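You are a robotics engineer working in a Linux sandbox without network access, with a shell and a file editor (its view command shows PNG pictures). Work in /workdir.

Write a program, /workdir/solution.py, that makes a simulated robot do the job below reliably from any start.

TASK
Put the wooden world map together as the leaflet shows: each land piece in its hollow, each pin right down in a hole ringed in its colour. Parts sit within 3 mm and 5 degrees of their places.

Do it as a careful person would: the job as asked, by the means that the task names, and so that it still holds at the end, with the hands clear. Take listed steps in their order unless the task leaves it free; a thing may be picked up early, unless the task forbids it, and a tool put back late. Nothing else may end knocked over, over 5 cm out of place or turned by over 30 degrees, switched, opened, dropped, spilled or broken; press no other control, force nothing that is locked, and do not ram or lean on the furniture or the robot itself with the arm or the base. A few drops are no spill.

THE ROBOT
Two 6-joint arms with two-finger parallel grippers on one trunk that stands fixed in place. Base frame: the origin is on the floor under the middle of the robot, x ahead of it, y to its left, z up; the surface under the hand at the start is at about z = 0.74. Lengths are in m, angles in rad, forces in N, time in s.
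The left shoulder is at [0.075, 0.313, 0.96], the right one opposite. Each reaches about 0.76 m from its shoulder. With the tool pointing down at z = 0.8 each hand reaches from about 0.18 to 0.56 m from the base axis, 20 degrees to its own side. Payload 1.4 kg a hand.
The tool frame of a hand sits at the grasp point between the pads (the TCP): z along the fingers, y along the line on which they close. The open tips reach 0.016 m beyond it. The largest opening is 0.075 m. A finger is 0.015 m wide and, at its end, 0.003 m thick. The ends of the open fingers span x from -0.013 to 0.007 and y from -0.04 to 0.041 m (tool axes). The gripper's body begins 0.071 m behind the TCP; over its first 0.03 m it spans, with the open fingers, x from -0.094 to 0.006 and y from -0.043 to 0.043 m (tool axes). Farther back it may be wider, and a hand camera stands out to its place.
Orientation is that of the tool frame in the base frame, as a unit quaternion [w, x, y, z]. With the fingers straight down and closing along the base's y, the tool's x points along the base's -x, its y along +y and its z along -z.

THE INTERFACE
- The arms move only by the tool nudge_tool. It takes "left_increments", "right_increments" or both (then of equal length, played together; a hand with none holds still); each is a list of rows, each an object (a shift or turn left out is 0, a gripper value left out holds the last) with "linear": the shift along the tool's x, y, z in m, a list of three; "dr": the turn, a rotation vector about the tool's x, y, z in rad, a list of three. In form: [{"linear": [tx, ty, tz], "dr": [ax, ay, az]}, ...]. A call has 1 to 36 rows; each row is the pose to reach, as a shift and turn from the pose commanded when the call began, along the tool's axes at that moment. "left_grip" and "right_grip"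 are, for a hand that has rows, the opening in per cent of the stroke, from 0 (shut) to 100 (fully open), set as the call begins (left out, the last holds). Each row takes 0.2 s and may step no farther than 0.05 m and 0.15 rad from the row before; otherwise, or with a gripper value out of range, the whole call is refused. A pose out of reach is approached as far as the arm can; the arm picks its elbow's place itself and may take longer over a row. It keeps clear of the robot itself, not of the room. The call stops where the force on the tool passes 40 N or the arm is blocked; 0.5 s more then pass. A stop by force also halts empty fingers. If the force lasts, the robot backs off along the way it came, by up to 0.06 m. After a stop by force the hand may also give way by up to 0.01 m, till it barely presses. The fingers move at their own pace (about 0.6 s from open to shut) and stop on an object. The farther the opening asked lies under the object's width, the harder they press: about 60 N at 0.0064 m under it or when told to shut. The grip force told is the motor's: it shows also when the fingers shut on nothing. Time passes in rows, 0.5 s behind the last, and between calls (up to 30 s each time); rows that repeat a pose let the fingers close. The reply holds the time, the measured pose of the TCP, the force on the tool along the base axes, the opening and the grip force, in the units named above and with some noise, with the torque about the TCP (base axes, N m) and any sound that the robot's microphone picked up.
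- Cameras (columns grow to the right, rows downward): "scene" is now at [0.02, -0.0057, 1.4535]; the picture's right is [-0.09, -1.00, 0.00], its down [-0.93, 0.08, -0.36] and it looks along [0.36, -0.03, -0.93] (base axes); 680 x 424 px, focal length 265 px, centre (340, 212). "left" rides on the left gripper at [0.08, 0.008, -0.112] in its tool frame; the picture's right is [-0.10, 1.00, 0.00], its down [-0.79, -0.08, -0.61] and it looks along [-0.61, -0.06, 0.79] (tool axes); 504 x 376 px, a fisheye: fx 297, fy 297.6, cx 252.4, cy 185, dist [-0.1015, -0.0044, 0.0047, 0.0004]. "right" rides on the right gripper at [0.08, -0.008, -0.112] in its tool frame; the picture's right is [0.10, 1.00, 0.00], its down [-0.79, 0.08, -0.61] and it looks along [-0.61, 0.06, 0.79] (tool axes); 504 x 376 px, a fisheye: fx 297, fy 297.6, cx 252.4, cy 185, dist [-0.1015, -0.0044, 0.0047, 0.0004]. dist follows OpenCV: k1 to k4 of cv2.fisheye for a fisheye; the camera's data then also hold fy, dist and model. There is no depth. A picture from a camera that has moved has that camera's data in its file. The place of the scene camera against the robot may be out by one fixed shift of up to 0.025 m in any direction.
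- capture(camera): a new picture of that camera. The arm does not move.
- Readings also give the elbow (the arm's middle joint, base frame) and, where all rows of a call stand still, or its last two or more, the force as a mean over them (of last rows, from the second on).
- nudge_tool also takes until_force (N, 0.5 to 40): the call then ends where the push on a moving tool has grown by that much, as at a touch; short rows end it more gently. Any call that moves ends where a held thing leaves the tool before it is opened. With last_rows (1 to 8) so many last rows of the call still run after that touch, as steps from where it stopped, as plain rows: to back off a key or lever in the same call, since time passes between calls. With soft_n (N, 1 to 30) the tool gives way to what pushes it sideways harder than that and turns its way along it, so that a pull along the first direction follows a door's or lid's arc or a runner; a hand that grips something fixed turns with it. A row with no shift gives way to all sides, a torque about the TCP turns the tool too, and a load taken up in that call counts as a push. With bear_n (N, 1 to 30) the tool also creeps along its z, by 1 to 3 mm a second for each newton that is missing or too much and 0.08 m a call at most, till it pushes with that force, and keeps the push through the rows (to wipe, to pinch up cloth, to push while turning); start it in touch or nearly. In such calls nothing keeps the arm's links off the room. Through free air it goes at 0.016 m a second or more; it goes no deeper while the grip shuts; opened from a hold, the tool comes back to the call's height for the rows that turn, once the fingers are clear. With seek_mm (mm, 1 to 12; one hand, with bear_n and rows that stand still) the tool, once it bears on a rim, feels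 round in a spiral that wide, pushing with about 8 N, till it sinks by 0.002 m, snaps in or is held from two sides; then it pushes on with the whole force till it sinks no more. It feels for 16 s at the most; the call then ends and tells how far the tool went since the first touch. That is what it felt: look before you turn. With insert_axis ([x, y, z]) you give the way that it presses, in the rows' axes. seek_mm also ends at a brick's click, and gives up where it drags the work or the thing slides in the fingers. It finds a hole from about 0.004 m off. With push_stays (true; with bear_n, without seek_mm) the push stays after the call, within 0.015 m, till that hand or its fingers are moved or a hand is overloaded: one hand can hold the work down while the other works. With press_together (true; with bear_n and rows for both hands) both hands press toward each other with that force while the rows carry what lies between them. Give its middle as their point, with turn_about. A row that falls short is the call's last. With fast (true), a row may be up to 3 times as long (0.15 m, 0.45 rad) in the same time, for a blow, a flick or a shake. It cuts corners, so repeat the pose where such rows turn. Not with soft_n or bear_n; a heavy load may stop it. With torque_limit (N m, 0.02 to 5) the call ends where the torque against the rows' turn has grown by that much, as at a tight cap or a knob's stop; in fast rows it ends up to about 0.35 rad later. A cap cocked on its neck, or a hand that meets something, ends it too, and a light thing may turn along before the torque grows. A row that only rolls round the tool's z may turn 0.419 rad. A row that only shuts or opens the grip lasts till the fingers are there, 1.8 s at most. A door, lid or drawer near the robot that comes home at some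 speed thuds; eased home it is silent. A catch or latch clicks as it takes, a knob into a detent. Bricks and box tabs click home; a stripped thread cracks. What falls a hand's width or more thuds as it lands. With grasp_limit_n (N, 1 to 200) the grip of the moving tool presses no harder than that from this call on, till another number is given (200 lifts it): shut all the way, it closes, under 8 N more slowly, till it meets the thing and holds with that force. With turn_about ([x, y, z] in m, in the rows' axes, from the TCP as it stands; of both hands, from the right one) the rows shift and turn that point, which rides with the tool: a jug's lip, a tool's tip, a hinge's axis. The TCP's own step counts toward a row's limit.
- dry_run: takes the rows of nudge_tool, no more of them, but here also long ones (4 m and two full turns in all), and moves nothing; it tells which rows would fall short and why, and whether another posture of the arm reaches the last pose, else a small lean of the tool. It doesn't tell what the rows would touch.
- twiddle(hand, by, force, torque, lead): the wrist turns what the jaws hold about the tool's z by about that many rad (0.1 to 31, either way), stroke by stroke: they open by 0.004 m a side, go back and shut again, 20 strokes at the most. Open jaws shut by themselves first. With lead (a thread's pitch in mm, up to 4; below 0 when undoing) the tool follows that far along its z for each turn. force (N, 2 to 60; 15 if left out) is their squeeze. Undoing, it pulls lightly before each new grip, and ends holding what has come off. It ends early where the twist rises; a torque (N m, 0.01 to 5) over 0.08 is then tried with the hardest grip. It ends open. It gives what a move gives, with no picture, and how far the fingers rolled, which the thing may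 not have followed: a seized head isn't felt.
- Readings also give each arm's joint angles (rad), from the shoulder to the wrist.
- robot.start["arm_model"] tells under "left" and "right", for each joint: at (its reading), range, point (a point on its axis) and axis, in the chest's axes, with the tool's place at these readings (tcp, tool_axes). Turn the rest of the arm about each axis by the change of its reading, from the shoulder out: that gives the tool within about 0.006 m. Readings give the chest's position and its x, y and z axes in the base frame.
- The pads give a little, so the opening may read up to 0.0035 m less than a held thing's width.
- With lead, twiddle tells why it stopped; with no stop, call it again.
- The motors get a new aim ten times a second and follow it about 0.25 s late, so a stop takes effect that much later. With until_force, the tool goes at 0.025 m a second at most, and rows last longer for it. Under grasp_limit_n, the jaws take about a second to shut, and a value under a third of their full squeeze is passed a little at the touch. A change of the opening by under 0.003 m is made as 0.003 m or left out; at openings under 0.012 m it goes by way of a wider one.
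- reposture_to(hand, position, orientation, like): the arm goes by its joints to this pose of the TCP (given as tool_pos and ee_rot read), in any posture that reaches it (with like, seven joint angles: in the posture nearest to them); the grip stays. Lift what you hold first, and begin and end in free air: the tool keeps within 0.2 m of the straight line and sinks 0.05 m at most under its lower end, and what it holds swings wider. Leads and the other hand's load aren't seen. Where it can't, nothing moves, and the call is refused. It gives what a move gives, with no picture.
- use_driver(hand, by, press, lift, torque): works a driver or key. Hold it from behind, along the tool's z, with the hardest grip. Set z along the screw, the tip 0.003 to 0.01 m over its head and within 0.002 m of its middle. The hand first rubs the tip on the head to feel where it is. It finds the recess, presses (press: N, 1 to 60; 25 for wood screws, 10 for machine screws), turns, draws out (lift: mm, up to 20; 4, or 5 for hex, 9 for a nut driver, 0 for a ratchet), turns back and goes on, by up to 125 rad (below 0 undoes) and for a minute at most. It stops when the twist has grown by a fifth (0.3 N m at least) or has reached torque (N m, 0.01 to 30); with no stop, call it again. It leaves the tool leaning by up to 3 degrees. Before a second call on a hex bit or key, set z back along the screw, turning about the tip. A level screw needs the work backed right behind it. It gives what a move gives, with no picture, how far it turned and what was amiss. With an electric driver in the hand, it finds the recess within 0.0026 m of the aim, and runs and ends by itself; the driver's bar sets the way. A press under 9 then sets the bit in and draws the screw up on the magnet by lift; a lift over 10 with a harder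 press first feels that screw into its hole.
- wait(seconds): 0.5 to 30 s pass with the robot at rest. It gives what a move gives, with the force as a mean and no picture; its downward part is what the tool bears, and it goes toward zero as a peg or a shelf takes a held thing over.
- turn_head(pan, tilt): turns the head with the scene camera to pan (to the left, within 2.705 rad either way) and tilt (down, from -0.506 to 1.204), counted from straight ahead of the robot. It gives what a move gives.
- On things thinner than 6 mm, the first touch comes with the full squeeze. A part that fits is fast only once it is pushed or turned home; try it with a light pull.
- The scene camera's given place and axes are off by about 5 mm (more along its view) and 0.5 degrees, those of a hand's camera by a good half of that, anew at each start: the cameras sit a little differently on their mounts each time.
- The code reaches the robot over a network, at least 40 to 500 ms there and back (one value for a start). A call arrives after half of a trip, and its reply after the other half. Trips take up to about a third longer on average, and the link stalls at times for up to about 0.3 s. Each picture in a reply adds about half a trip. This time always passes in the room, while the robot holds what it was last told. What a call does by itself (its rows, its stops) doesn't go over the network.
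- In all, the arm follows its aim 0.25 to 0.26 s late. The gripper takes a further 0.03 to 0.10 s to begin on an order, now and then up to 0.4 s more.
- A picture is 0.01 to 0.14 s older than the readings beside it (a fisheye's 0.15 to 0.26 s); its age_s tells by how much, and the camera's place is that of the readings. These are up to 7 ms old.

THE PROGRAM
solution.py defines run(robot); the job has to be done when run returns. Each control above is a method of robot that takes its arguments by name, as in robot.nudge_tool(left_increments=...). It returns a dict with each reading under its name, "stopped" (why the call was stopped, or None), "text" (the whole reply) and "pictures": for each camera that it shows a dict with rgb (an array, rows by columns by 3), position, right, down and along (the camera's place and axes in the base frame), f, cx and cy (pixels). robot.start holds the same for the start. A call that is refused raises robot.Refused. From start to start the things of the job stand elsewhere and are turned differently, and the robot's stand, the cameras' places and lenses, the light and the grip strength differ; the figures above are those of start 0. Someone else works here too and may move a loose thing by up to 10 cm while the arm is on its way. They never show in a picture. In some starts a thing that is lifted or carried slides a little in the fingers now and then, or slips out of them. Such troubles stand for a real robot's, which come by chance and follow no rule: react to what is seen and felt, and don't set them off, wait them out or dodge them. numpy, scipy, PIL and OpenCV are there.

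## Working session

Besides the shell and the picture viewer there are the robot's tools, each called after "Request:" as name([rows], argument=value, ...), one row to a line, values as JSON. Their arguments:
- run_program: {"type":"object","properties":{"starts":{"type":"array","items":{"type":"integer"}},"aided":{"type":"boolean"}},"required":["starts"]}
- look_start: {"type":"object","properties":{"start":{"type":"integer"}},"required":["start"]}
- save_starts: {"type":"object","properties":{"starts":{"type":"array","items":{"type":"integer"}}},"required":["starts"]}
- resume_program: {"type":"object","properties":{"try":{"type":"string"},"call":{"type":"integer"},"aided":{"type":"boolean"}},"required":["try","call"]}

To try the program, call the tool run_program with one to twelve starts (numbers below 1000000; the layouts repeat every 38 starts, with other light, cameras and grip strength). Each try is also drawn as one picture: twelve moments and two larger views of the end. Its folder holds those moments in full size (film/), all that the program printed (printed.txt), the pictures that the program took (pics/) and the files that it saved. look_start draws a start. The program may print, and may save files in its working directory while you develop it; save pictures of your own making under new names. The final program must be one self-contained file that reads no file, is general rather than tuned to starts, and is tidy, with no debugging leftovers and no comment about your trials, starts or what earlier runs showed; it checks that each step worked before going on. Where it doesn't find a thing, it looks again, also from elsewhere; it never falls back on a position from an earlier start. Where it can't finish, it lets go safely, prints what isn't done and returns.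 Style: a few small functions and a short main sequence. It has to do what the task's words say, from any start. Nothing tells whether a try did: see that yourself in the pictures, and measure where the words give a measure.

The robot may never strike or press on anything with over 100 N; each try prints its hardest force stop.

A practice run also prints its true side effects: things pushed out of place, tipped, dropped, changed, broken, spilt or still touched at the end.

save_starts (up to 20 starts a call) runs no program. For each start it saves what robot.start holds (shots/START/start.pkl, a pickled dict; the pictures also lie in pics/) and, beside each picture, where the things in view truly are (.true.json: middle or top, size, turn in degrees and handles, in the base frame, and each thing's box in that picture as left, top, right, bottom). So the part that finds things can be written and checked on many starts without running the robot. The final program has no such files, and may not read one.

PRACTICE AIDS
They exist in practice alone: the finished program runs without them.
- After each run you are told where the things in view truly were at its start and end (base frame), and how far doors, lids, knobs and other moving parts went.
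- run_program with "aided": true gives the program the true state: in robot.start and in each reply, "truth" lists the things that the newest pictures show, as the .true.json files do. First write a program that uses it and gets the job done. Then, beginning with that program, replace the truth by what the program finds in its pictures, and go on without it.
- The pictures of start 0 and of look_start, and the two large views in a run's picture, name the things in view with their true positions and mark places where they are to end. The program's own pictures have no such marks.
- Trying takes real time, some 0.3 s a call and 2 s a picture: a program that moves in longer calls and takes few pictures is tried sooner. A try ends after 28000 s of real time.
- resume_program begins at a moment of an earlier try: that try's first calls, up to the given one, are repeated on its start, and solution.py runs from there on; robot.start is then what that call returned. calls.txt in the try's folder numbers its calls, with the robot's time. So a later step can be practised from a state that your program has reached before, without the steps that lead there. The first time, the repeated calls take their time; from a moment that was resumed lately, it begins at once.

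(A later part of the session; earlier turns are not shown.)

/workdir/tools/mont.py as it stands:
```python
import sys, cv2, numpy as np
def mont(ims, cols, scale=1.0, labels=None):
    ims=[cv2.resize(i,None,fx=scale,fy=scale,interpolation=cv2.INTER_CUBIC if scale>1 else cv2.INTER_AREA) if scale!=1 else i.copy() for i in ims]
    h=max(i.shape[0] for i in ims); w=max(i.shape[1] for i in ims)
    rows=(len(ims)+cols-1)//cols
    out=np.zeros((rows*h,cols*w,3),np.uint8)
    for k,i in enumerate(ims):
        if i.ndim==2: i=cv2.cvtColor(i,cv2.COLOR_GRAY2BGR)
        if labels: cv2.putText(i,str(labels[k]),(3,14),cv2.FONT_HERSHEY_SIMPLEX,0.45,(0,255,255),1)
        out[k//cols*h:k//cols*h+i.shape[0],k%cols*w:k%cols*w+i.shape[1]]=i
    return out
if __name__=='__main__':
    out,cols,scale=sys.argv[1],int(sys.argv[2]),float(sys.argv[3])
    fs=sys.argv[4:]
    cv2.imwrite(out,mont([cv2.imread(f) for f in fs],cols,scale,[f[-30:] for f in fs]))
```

View /workdir/runs/004_start23/film.png

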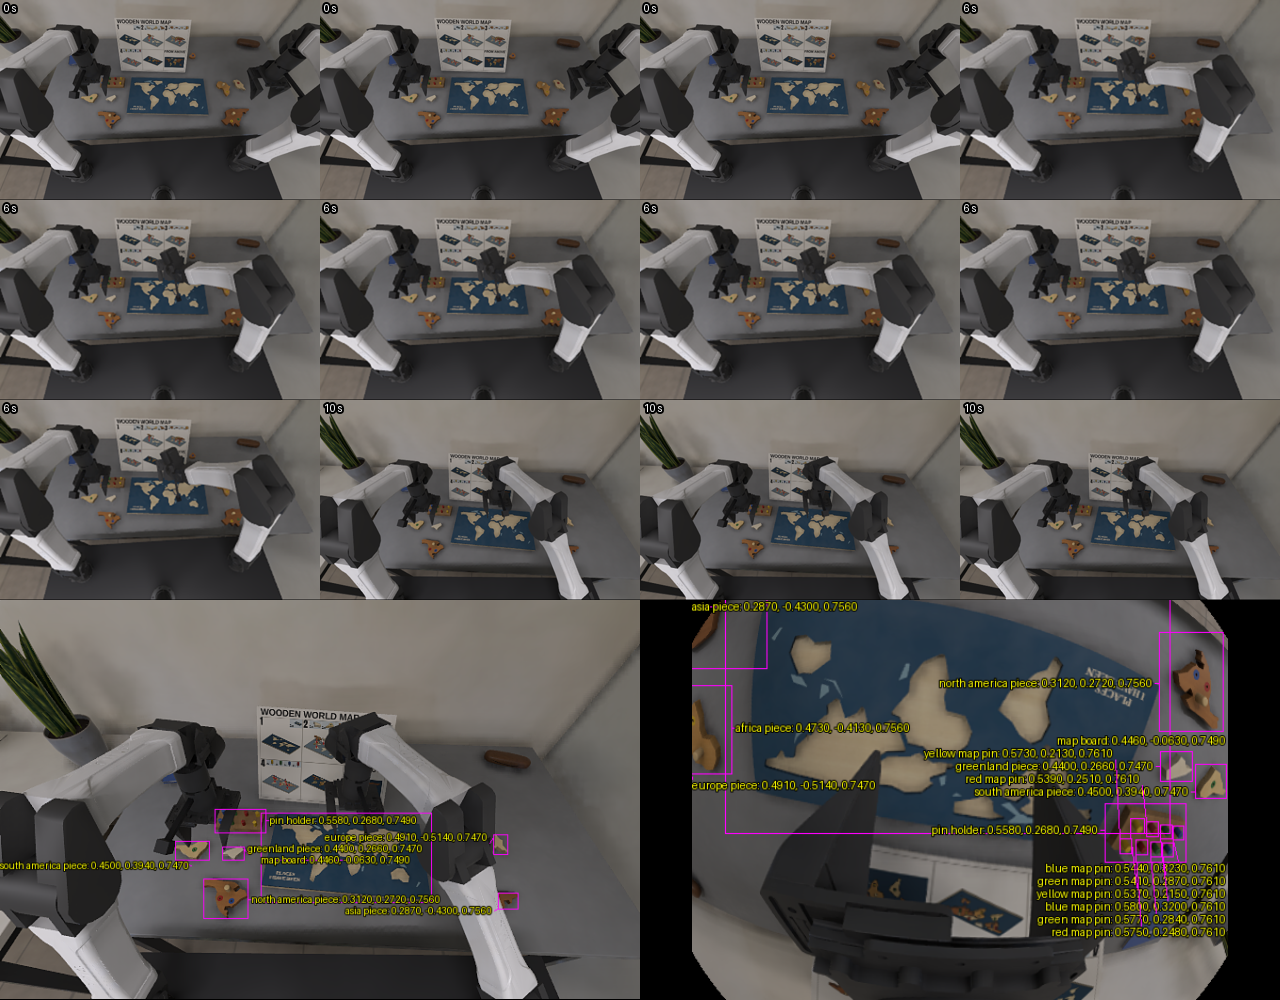

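```bash
cd /workdir; python3 -c "
import cv2,sys
sys.path.insert(0,'tools')
from mont import mont
ims=[cv2.imread(f'runs/004_start23/pics/{k}_right.png')[::-1,::-1] for k in ['003','006']]
cv2.imwrite('v/m.png',mont(ims,2,2))
"
```

```text
(no output)
```

View /workdir/v/m.png

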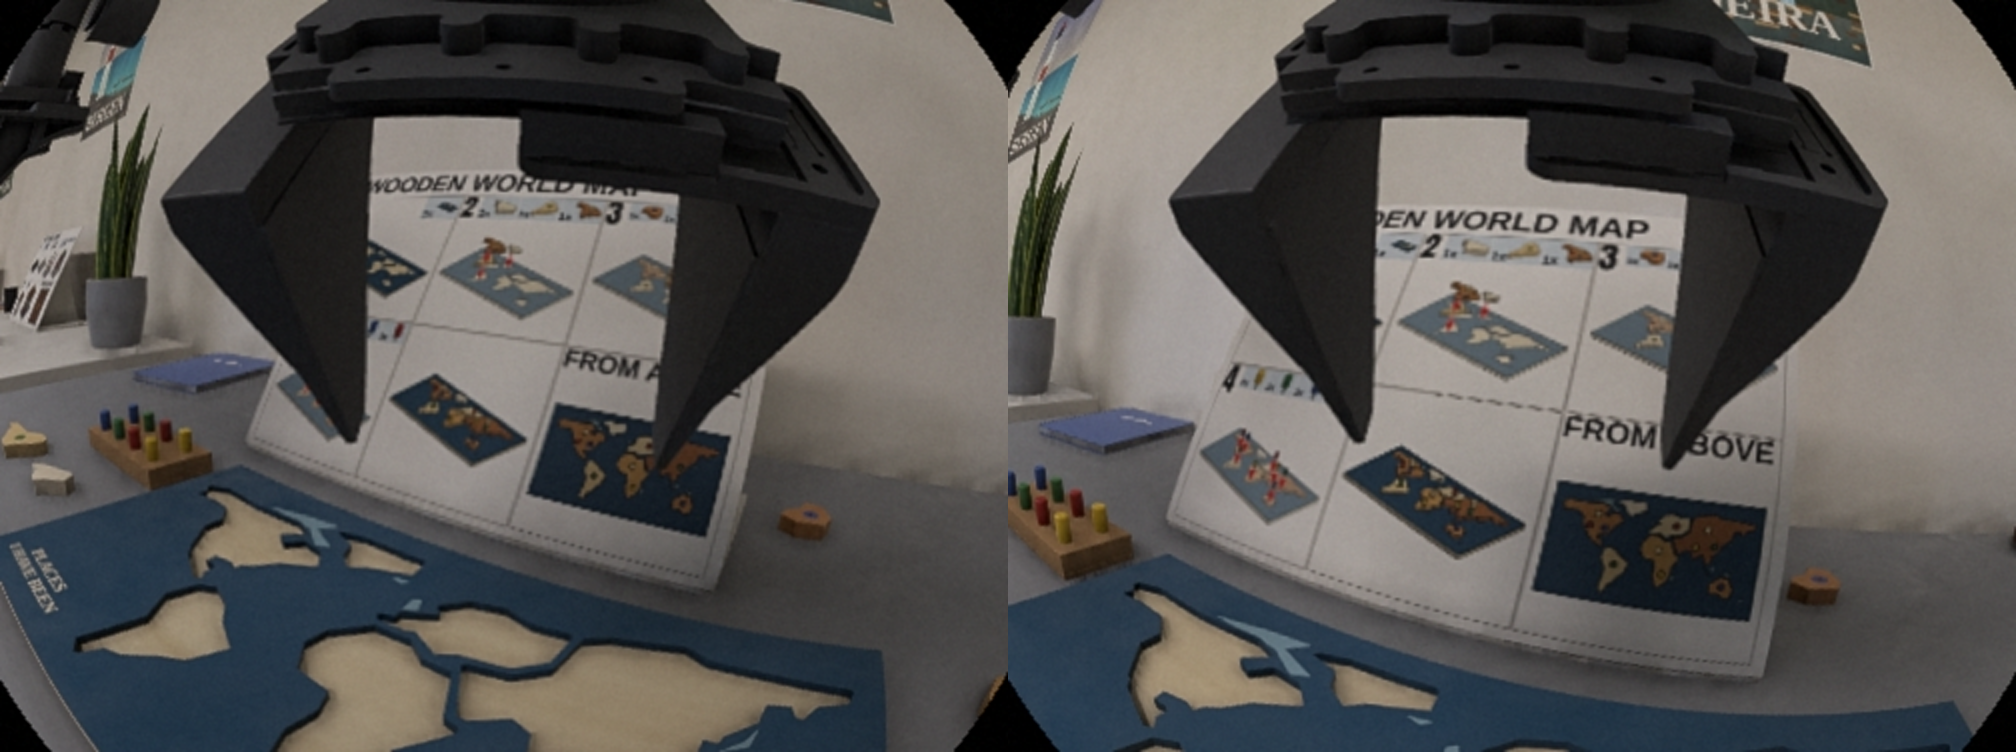

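```bash
cd /workdir; python3 -c "
import json,pickle,numpy as np
for s in range(38):
    T={}
    for c in ['scene','left','right']:
        for t in json.load(open(f'shots/{s}/pics/000_{c}.true.json'))['things']: T[(t['name'],tuple(t['centre']))]=t
    for t in T.values():
        if t['tilt']!=0 or ('pin' in t['name'] and 'holder' not in t['name'] and t['foot_top_z'][0]<0.745) or ('holder' in t['name'] and s==9) or ('leaflet' in t['name']): print(s,{k:v for k,v in t.items() if k!='box'})
"
cat > tools/kin.py <<'E'
import numpy as np, pickle
from scipy.spatial.transform import Rotation as Rot
def fk(m,q):
    R=np.eye(3); t=np.zeros(3); J=[]
    for p,a,q0,qq in zip(m['point'],m['axis'],m['at'],q):
        a=np.array(a,float); p=np.array(p,float)
        if not a.any(): continue
        a/=np.linalg.norm(a)
        J.append((R@p+t,R@a))
        Rj=Rot.from_rotvec(a*(qq-q0)).as_matrix()
        t=t+R@(p-Rj@p); R=R@Rj
    return R@np.array(m['tcp'])+t+[0,0,0.96], R@np.array(m['tool_axes']).T, J
if __name__=='__main__':
    np.set_printoptions(precision=4,suppress=True)
    for s in (0,5,23):
      st=pickle.load(open(f'shots/{s}/start.pkl','rb'))
      for h in ('left','right'):
        p,R,J=fk(st['arm_model'][h],[0,0,0,np.pi/2,np.pi/2,np.pi/2,0])
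        print(h,p,R.ravel())
        for j in J: print('   ',*j)
E
python3 tools/kin.py
```

```text
0 {'name': 'map leaflet', 'centre': [0.642, -0.064, 0.873], 'size': [0.42, 0.193, 0.265], 'yaw': -85.0, 'tilt': 0, 'foot_top_z': [0.74, 1.005]}
7 {'name': 'yellow map pin', 'centre': [0.627, 0.199, 0.746], 'size': [0.012, 0.012, 0.03], 'yaw': -94.0, 'tilt': 90, 'foot_top_z': [0.739, 0.753]}
8 {'name': 'blue map pin', 'centre': [0.358, 0.287, 0.746], 'size': [0.012, 0.012, 0.03], 'yaw': 3.0, 'tilt': 90, 'foot_top_z': [0.74, 0.752]}
9 {'name': 'yellow map pin', 'centre': [0.509, 0.148, 0.746], 'size': [0.012, 0.012, 0.03], 'yaw': 6.0, 'tilt': 90, 'foot_top_z': [0.739, 0.753]}
9 {'name': 'map leaflet', 'centre': [0.637, -0.143, 0.873], 'size': [0.42, 0.193, 0.265], 'yaw': -98.0, 'tilt': 0, 'foot_top_z': [0.74, 1.005]}
9 {'name': 'pin holder', 'centre': [0.544, 0.201, 0.749], 'size': [0.144, 0.068, 0.018], 'yaw': -82.0, 'tilt': 0, 'foot_top_z': [0.74, 0.758]}
17 {'name': 'blue map pin', 'centre': [0.409, 0.301, 0.746], 'size': [0.012, 0.012, 0.03], 'yaw': -38.0, 'tilt': 90, 'foot_top_z': [0.74, 0.752]}
17 {'name': 'yellow map pin', 'centre': [0.437, 0.202, 0.746], 'size': [0.012, 0.012, 0.03], 'yaw': 96.0, 'tilt': 90, 'foot_top_z': [0.738, 0.754]}
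20 {'name': 'yellow map pin', 'centre': [0.429, 0.311, 0.746], 'size': [0.012, 0.012, 0.03], 'yaw': -148.0, 'tilt': 90, 'foot_top_z': [0.74, 0.752]}
20 {'name': 'yellow map pin', 'centre': [0.412, 0.375, 0.746], 'size': [0.012, 0.012, 0.03], 'yaw': -18.0, 'tilt': 90, 'foot_top_z': [0.74, 0.752]}
22 {'name': 'yellow map pin', 'centre': [0.407, 0.261, 0.746], 'size': [0.012, 0.012, 0.03], 'yaw': -32.0, 'tilt': 90, 'foot_top_z': [0.738, 0.755]}
24 {'name': 'blue map pin', 'centre': [0.443, 0.377, 0.746], 'size': [0.012, 0.012, 0.03], 'yaw': 174.0, 'tilt': 90, 'foot_top_z': [0.74, 0.752]}
26 {'name': 'blue map pin', 'centre': [0.393, 0.183, 0.746], 'size': [0.012, 0.012, 0.03], 'yaw': 57.0, 'tilt': 90, 'foot_top_z': [0.74, 0.752]}
27 {'name': 'yellow map pin', 'centre': [0.525, 0.059, 0.746], 'size': [0.012, 0.012, 0.03], 'yaw': -42.0, 'tilt': 90, 'foot_top_z': [0.74, 0.752]}
left [0.281  0.3    1.0437] [-1.      0.0002  0.0001  0.0001  1.     -0.0001 -0.     -0.0001 -1.    ]
    [ 0.06    0.3    -0.0409] [ 0.  0. -1.]
    [ 0.0801  0.3    -0.    ] [0.0001 1.     0.    ]
    [0.08  0.3   0.264] [0.0001 1.     0.    ]
    [0.325  0.2999 0.324 ] [0.0001 1.     0.    ]
    [0.3645 0.3    0.25  ] [ 1.     -0.0001  0.0001]
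    [0.325  0.2999 0.2147] [-0.0001  0.0001  1.    ]
right [ 0.2811 -0.3     1.0437] [-1.      0.      0.0001  0.      1.      0.     -0.0001  0.0001 -1.    ]
    [ 0.06   -0.3    -0.0409] [0. 0. 1.]
    [ 0.08 -0.3   0.  ] [0. 1. 0.]
    [ 0.08  -0.3    0.264] [0. 1. 0.]
    [ 0.325  -0.3     0.3241] [0. 1. 0.]
    [ 0.3645 -0.3     0.2501] [-1.      0.     -0.0001]
    [ 0.325  -0.3     0.2148] [ 0.0001  0.     -1.    ]
left [0.281  0.3    1.0437] [-1.     -0.     -0.0002 -0.      1.      0.0001  0.0001  0.0001 -1.    ]
    [ 0.06    0.3    -0.0409] [ 0.  0. -1.]
    [0.08   0.2999 0.    ] [0. 1. 0.]
    [0.0801 0.3    0.264 ] [0. 1. 0.]
    [0.325 0.3   0.324] [0. 1. 0.]
    [0.3645 0.2999 0.2499] [ 1.     -0.     -0.0002]
    [0.3249 0.3    0.2147] [ 0.0002 -0.0001  1.    ]
right [ 0.281  -0.3     1.0437] [-1.      0.0001 -0.0001  0.0001  1.     -0.0001  0.0001 -0.0001 -1.    ]
    [ 0.06   -0.3    -0.0409] [0. 0. 1.]
    [ 0.08 -0.3   0.  ] [0.0001 1.     0.    ]
    [ 0.08  -0.3    0.264] [ 0.0001  1.     -0.    ]
    [ 0.3251 -0.3     0.324 ] [0.0001 1.     0.    ]
    [ 0.3646 -0.3     0.25  ] [-1.      0.0001  0.0001]
    [ 0.325  -0.3001  0.2147] [-0.0001 -0.0001 -1.    ]
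left [0.281  0.3    1.0437] [-1.     -0.0001 -0.0002 -0.      1.      0.0001  0.0001  0.     -1.    ]
    [ 0.06    0.3    -0.0409] [ 0.  0. -1.]
    [0.08 0.3  0.  ] [0. 1. 0.]
    [0.08  0.3   0.264] [ 0.  1. -0.]
    [0.325  0.2999 0.324 ] [ 0.  1. -0.]
    [0.3646 0.3    0.2499] [ 1.     -0.     -0.0001]
    [0.325  0.3    0.2147] [ 0.0002 -0.0001  1.    ]
right [ 0.281  -0.3     1.0437] [-1.      0.      0.     -0.      1.      0.     -0.0001  0.     -1.    ]
    [ 0.06   -0.3    -0.0409] [0. 0. 1.]
    [ 0.08 -0.3  -0.  ] [0. 1. 0.]
    [ 0.08   -0.2999  0.264 ] [0. 1. 0.]
    [ 0.325  -0.2999  0.324 ] [ 0.  1. -0.]
    [ 0.3645 -0.3     0.2499] [-1.     -0.0001 -0.    ]
    [ 0.325  -0.3     0.2146] [ 0.  0. -1.]
```

```bash
cd /workdir; cat > tools/explib.py <<'E'
import numpy as np, time, pickle
from scipy.spatial.transform import Rotation as Rot
np.set_printoptions(precision=4,suppress=True,linewidth=200)
def quat(q): return Rot.from_quat([q[1],q[2],q[3],q[0]]).as_matrix()
def rx(a): c,s=np.cos(a),np.sin(a); return np.array([[1,0,0],[0,c,-s],[0,s,c]])
def ry(a): c,s=np.cos(a),np.sin(a); return np.array([[c,0,s],[0,1,0],[-s,0,c]])
def rz(a): c,s=np.cos(a),np.sin(a); return np.array([[c,-s,0],[s,c,0],[0,0,1]])
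FLIP=np.diag([-1.,1,-1])
def down(yaw, lean=0.0): return rz(yaw)@ry(-lean)@FLIP
SIDE={'left':1,'right':-1}
LO=np.array([-2.5,-1.53,0.3,-1.53,-1.53,-2.05]); HI=np.array([2.5,2.05,3.05,1.53,1.53,2.05])
def fk(h,a):
    pitch=a[1]+a[2]+a[3]-np.pi
    w=np.array([0.02,0,0])+ry(a[1])@[0,0,0.264]+ry(a[1]+a[2]-np.pi/2)@[0.245,0,0.06]+ry(pitch)@[0,0,-0.074]
    R=rz(a[0])@ry(pitch)@rx(a[4])@rz(a[5])@FLIP
    return np.array([0.06,0.3*SIDE[h],0.96])+rz(a[0])@w+R@[0.044,0,0.1663],R
def ik(h,p,R):
    w=np.array(p)-R@[0.044,0,0.1663]-[0.06,0.3*SIDE[h],0.96]
    a0=np.arctan2(w[1],w[0]); M=rz(-a0)@R@FLIP
    a4=-np.arcsin(M[1,2]); pitch=np.arctan2(M[0,2],M[2,2]); a5=np.arctan2(M[1,0],M[1,1])
    u=rz(-a0)@w-[0.02,0,0]+ry(pitch)@[0,0,0.074]
    l1,l2=0.264,np.hypot(0.245,0.06); d=np.hypot(u[0],u[2])
    c=(d*d-l1*l1-l2*l2)/(2*l1*l2)
    if abs(c)>1: return None
    b=np.arccos(c); a1=np.arctan2(u[0],u[2])-np.arctan2(l2*np.sin(b),l1+l2*np.cos(b)); a2=b+np.arctan2(0.06,0.245)
    return np.array([a0,a1,a2,pitch+np.pi-a1-a2,a4,a5])
def ok(a): return a is not None and (a>LO).all() and (a<HI).all()
def canon(h,q): s=SIDE[h]; return np.array([-s*q[0],q[1],q[3],q[4],s*(q[5]-np.pi/2),s*q[6]])
class Bot:
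    def __init__(s, robot):
        s.r=robot; s.last=robot.start; s.log=[]
        s.cmd={h:s.pose(h) for h in SIDE}
    def pose(s,h): return np.array(s.last[h+'_tool_pos']), quat(s.last[h+'_ee_rot'])
    def q(s,h): return canon(h,s.last[h+'_joint angles'])
    def call(s,name,**k):
        out=getattr(s.r,name)(**k)
        if 'left_tool_pos' in out: s.last=out
        s.log.append((name,k,out,dict(s.cmd)))
        return out
    def play(s,h,poses,**k):
        p0,R0=s.cmd[h]
        rows=[{'linear':(R0.T@(p-p0)).tolist(),'dr':Rot.from_matrix(R0.T@R).as_rotvec().tolist()} for p,R in poses]
        s.cmd[h]=poses[-1]
        return s.call('nudge_tool',**{h+'_increments':rows},**k)
    def move(s,h,p,R,step=0.03,turn=0.12,hold=0,quiet=False,**k):
        p=np.array(p,float)
        if not ok(ik(h,p,R)): print('UNREACHABLE',h,p,ik(h,p,R)); return None
        p0,R0=s.cmd[h]
        a0,a1=ik(h,p0,R0),ik(h,p,R)
        def path(n):
            out=[]
            for i in range(1,n+1):
                pp,RR=fk(h,a0+(a1-a0)*i/n); pl=p0+(p-p0)*i/n
                out.append((pl,RR) if ok(ik(h,pl,RR)) else (pp,RR))
            return out
        n=1
        while True:
            P=[(p0,R0)]+path(n)
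            if all(np.linalg.norm(a[0]-b[0])<step and Rot.from_matrix(a[1].T@b[1]).magnitude()<turn for a,b in zip(P,P[1:])) or n>200: break
            n+=1
        P=P[1:]+P[-1:]*hold
        for i in range(0,len(P),18 if Rot.from_matrix(R0.T@R).magnitude()>2.5 else 36): out=s.play(h,P[i:i+(18 if Rot.from_matrix(R0.T@R).magnitude()>2.5 else 36)],**k)
        p1,R1=s.pose(h)
        if not quiet: print(h,'t',out['time_s'],'err mm',np.round((p1-p)*1000,1),'dq mrad',np.round((s.q(h)-a1)*1000,0),out['stopped'],'F',out[h+'_ft_force'])
        return out
    def look(s,h,target,dist,yaw,lean,px=0.25):
        """camera dist from target, target px rad above the optical axis"""
        R=down(yaw,lean); ang=np.arctan2(0.61,0.79)-px
        d=R@np.array([-np.sin(ang),0,np.cos(ang)])
        p=np.array(target)-dist*d-R@[0.08,0.008*SIDE[h],-0.112]
        if p[2]<0.795: print('LOW',p); return None
        if s.move(h,p,R,hold=1) is not None: return s.call('capture',camera=h)
    def save(s,name='log.pkl'):
        pickle.dump((s.r.start,s.log),open(name,'wb'))
def az(h,p): return np.arctan2(p[1]-0.3*SIDE[h],p[0]-0.06)
E
python3 - <<'E'
import sys; sys.path.insert(0,'/workdir/tools')
from explib import *
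st=pickle.load(open('/workdir/shots/5/start.pkl','rb'))
_,log=pickle.load(open('/workdir/runs/004_start23/log.pkl','rb'))
for o in [st]+[l[2] for l in log if 'left_tool_pos' in l[2]]:
  for h in SIDE:
    a=canon(h,o[h+'_joint angles']); p,R=fk(h,a)
    print(h,(p-o[h+'_tool_pos'])*1000,Rot.from_matrix(R.T@quat(o[h+'_ee_rot'])).as_rotvec(), ik(h,p,R)-a)
E
cat tools/explib.py > solution.py; cat >> solution.py <<'E'
def run(robot):
    b=Bot(robot)
    T={t['name']:np.array(t['centre']) for t in robot.start['truth']}
    b.move('right',[0.3,-0.45,0.95],down(-0.5))
    b.move('left',[0.25,0.5,0.95],down(0.7))
    b.call('turn_head',pan=0.0,tilt=1.1); o=b.call('capture',camera='scene')
    T.update({t['name']:np.array(t['centre']) for t in o['truth']})
    B=T['map board']+[0,0,0.01]
    for h,names in (('left',['north america piece','south america piece','greenland piece']),('right',['asia piece','africa piece','europe piece','australia piece'])):
        for n in names:
            c=T[n]; print(n)
            for dy,lean in ((-1.6,-0.3),(-0.8,0.),(0,-0.3),(0,0),(0.8,0.),(1.6,-0.3)):
                b.look(h,c,0.21 if n[:2] in('no','as') else 0.18,az(h,c)+dy,lean,0.3)
        print('board')
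        for dx,dy in ((0.04,0.14),(-0.04,0.12),(0.04,0),(-0.04,0),(0.04,-0.14),(-0.04,-0.14)):
            c=B+[dx,dy,0]
            if dy*SIDE[h]<0: continue
            for dyaw in (-1.3,0,1.3):
                b.look(h,c,0.22,az(h,c)+dyaw,-0.15,0.3)
        b.look(h,B,0.4,az(h,B),0.,0.3)
        if h=='left':
            for c in ([0.409,0.301,0.746],[0.437,0.202,0.746],[0.505,0.255,0.76]):
                b.look(h,c,0.18,az(h,c),0.1,0.25); b.look(h,c,0.18,az(h,c)+1,0.,0.25)
        b.move(h,[0.25,0.5*SIDE[h],0.95],down(0.7*SIDE[h]))
    b.save()
E
```

```text
left [-0.425   0.1892 -0.2353] [-0.0021 -0.0007  0.001 ] [-0. -0.  0. -0.  0.  0.]
right [0.2649 0.2005 0.1166] [-0.0009  0.0011  0.    ] [ 0. -0.  0. -0.  0. -0.]
left [-0.3284 -0.2526 -0.0777] [-0.002  -0.0008 -0.002 ] [-0. -0.  0.  0.  0.  0.]
right [-0.4022 -0.2493  0.0235] [ 0.0001 -0.0017 -0.001 ] [ 0. -0.  0.  0.  0. -0.]
left [-0.3281 -0.0526 -0.6351] [-0.0017 -0.0028  0.    ] [ 0. -0.  0. -0.  0.  0.]
right [-0.1943  0.0442  0.1459] [ 0.0012  0.0016 -0.0006] [ 0. -0.  0. -0.  0. -0.]
left [-0.3281 -0.0526 -0.6351] [-0.0017 -0.0028  0.    ] [ 0. -0.  0. -0.  0.  0.]
right [0.4366 0.047  0.6509] [ 0.0016  0.001  -0.0003] [ 0.  0.  0. -0. -0.  0.]
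left [-0.3281 -0.0526 -0.6351] [-0.0017 -0.0028  0.    ] [ 0. -0.  0. -0.  0.  0.]
right [ 0.3942 -0.0279  0.0622] [-0.0018  0.0022 -0.0004] [ 0.  0. -0.  0.  0.  0.]
left [-0.3281 -0.0526 -0.6351] [-0.0017 -0.0028  0.    ] [ 0. -0.  0. -0.  0.  0.]
right [ 0.065   0.1079 -0.0767] [-0.      0.0013 -0.0013] [ 0.  0. -0.  0.  0.  0.]
```

Request:
run_program(starts=[17], aided=true)

```text
start 17: the program ran to its end; ended at 303 s after 155 calls; force stops 0; side effects: none; picture: runs/005_start17/film.png
truly, at the start (base frame, m): map board middle [0.325, -0.067, 0.749], turned -89.0 degrees; north america piece middle [0.23, 0.274, 0.756], turned -91.0 degrees; south america piece middle [0.405, 0.411, 0.747], turned -38.0 degrees; greenland piece middle [0.336, 0.238, 0.747], turned -49.0 degrees; africa piece middle [0.351, -0.38, 0.756], turned -85.0 degrees; europe piece middle [0.294, -0.529, 0.747], turned -134.0 degrees; asia piece middle [0.187, -0.447, 0.756], turned -97.0 degrees; australia piece middle [0.51, -0.387, 0.747], turned -80.0 degrees; blue map pin middle [0.409, 0.301, 0.746], turned -38.0 degrees; green map pin middle [0.487, 0.277, 0.761], turned -96.0 degrees; red map pin middle [0.484, 0.241, 0.761], turned -96.0 degrees; yellow map pin middle [0.437, 0.202, 0.746], turned 96.0 degrees; blue map pin middle [0.527, 0.309, 0.761], turned -96.0 degrees; green map pin middle [0.523, 0.273, 0.761], turned -96.0 degrees; red map pin middle [0.519, 0.238, 0.761], turned -96.0 degrees; yellow map pin middle [0.516, 0.202, 0.761], turned -96.0 degrees
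truly, at the end (base frame, m): map board middle [0.325, -0.067, 0.749], turned -89.0 degrees; north america piece middle [0.23, 0.274, 0.756], turned -91.0 degrees; south america piece middle [0.405, 0.411, 0.747], turned -38.0 degrees; greenland piece middle [0.336, 0.238, 0.747], turned -49.0 degrees; africa piece middle [0.351, -0.38, 0.756], turned -85.0 degrees; europe piece middle [0.294, -0.529, 0.747], turned -134.0 degrees; asia piece middle [0.187, -0.447, 0.756], turned -97.0 degrees; australia piece middle [0.51, -0.387, 0.747], turned -80.0 degrees; blue map pin middle [0.409, 0.301, 0.746], turned -38.0 degrees; green map pin middle [0.487, 0.277, 0.761], turned -96.0 degrees; red map pin middle [0.484, 0.241, 0.761], turned -96.0 degrees; yellow map pin middle [0.437, 0.202, 0.746], turned 96.0 degrees; blue map pin middle [0.527, 0.309, 0.761], turned -96.0 degrees; green map pin middle [0.523, 0.273, 0.761], turned -96.0 degrees; red map pin middle [0.519, 0.238, 0.761], turned -96.0 degrees; yellow map pin middle [0.516, 0.202, 0.761], turned -96.0 degrees
pe piece
right t 201.4 err mm [ 0.5 -0.6  1.1] dq mrad [ 4.  0. -6.  8. -6.  2.] None F [0.0, 0.2, 0.5]
right t 204.8 err mm [-0.7  1.  -0.4] dq mrad [-0. -0.  4. -2.  2. -4.] None F [-0.2, 0.2, -0.6]
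right t 208.1 err mm [-0.4 -1.5  1.2] dq mrad [ -2. -10.   8.  -7.  -1.  -0.] None F [-1.1, 0.9, -0.1]
right t 210.4 err mm [-0.1 -0.1 -0.8] dq mrad [-2.  5. -4.  3.  4.  5.] None F [0.6, -1.5, -0.7]
right t 213.6 err mm [-1.1 -0.7 -1.2] dq mrad [-4.  6. -2.  0.  2. -0.] None F [0.1, -0.8, -0.1]
right t 216.9 err mm [ 1.1 -0.1  1. ] dq mrad [-0. -1. -4.  3.  1. -7.] None F [1.1, -1.4, 0.7]
australia piece
right t 224.1 err mm [ 0.1 -1.3  2.5] dq mrad [-1. -6. -0.  3. -4.  2.] None F [-4.2, 1.8, -0.6]
right t 227.4 err mm [ 0.6 -1.5  1.6] dq mrad [-5. -5.  1. -1. -0. -6.] None F [-6.6, 1.9, -0.3]
UNREACHABLE right [ 0.5439 -0.3854  0.7961] None
right t 230.6 err mm [ 0.2 -0.7 -1.6] dq mrad [-2.  5. -1. -2.  2. -6.] None F [0.9, -0.8, -0.8]
right t 233.7 err mm [-1.5 -0.5 -2. ] dq mrad [ -2.  11. -12.  13.   2.  -1.] None F [2.4, -1.0, 0.2]
right t 237.0 err mm [-0.4 -0.2 -2.5] dq mrad [ -3.  12. -13.  10.   7.  -1.] None F [0.9, 0.5, 0.5]
board
right t 242.4 err mm [ 0.3 -1.4 -2.8] dq mrad [-2. 11. -6.  4. -1.  4.] None F [-0.4, -0.9, 0.3]
right t 246.4 err mm [ 0.4  0.4 -0.1] dq mrad [-1.  3. -5.  3.  2. -0.] None F [3.4, 3.6, 0.8]
right t 250.3 err mm [ 0.2 -0.  -1.5] dq mrad [-2.  7. -8.  5.  2. -7.] None F [0.9, 0.4, -0.7]
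right t 256.2 err mm [ 0.1 -0.  -1.9] dq mrad [ 0. 11. -8.  6. -3.  1.] None F [0.5, 0.8, -0.1]
right t 260.2 err mm [0.6 0.6 0. ] dq mrad [-2. -0.  1. -4.  2. -5.] None F [0.2, 0.6, 0.9]
right t 264.1 err mm [ 0.6 -0.4 -1.8] dq mrad [-3.  8. -2. -1.  1. -0.] None F [0.8, 1.5, 0.1]
right t 272.0 err mm [ 0.3 -0.8 -1.5] dq mrad [-1.  9. -5.  3. -3.  7.] None F [-0.5, 0.4, -0.4]
right t 275.9 err mm [ 1.  -0.4  0.4] dq mrad [-4. -5.  4. -7.  4. -4.] None F [-1.1, -0.7, 0.0]
right t 279.8 err mm [-0.4 -0.5 -0.9] dq mrad [-3.  8. -6.  7.  3. -3.] None F [0.5, 0.0, -0.7]
right t 286.7 err mm [ 0.3  0.4 -0.2] dq mrad [ 5.  8. -9.  5. -4.  3.] None F [0.1, 0.7, -0.1]
right t 290.6 err mm [ 0.1 -0.2  0.4] dq mrad [-1. -1. -1.  1.  0. -4.] None F [-1.4, -0.7, 0.1]
right t 294.6 err mm [-0.1  0.5 -0.7] dq mrad [-0.  6. -5.  2.  1. -3.] None F [0.6, 1.1, 0.1]
right t 298.1 err mm [ 0.7 -0.4  0.1] dq mrad [-1. -1.  3. -4. -2.  1.] None F [0.1, 0.7, -0.4]
right t 302.4 err mm [-1.6  1.4  1.3] dq mrad [ 2. -9.  5.  3. -3.  3.] None F [-0.7, 1.0, 0.4]
```

```bash
cd /workdir; cat > tools/view.py <<'E'
import sys,cv2,glob
sys.path.insert(0,'/workdir/tools')
from mont import mont
# view.py run cols scale idx...
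run=glob.glob(f'/workdir/runs/{sys.argv[1]}*')[0]; cols=int(sys.argv[2]); sc=float(sys.argv[3])
fs=sorted(glob.glob(run+'/pics/*.png'))
sel=[]
for a in sys.argv[4:]:
    if ':' in a: sel+=fs[slice(*[int(x) if x else None for x in a.split(':')])]
    else: sel.append(fs[int(a)])
ims=[cv2.imread(f) for f in sel]
ims=[i if 'scene' in f else i[::-1,::-1] for i,f in zip(ims,sel)]
ims=[(255*(i/255.)**0.8).astype('uint8') for i in ims]
cv2.imwrite('/workdir/v/m.png',mont(ims,cols,sc,[str(fs.index(f))+' '+f.split('/')[-1] for f in sel]))
print(len(fs))
E
python3 tools/view.py 005 4 1 4:20
```

```text
73
```

View /workdir/v/m.png

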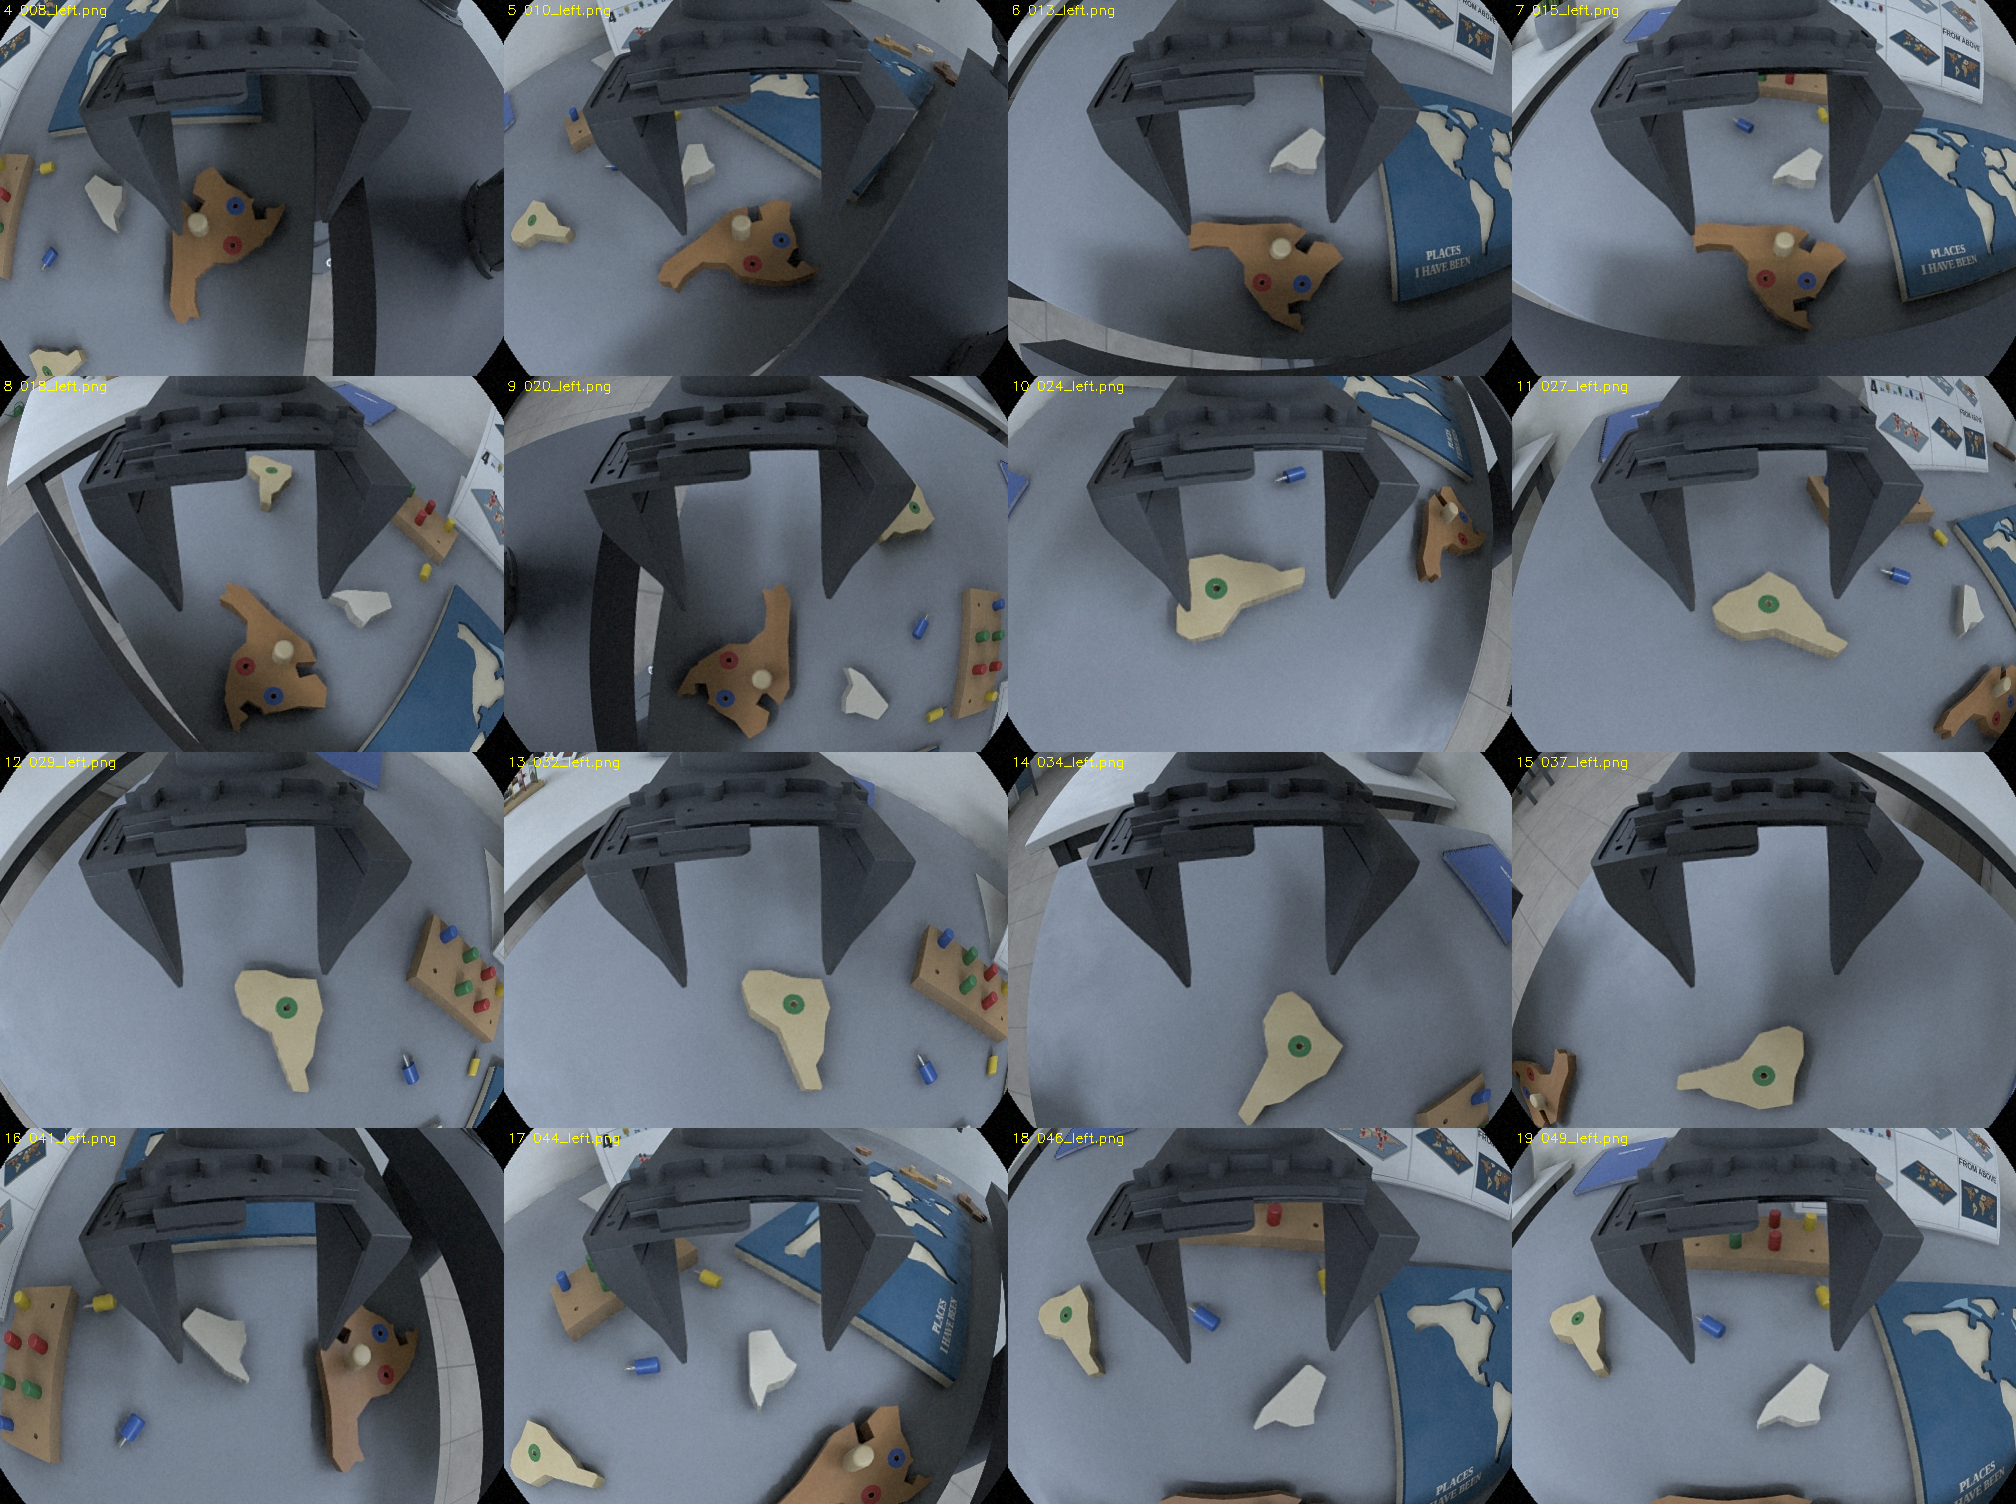

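```bash
cd /workdir; python3 tools/view.py 005 4 1 22 24 27 31 33 35 37 38 41 44 46 49 52 56 59 68
```

```text
73
```

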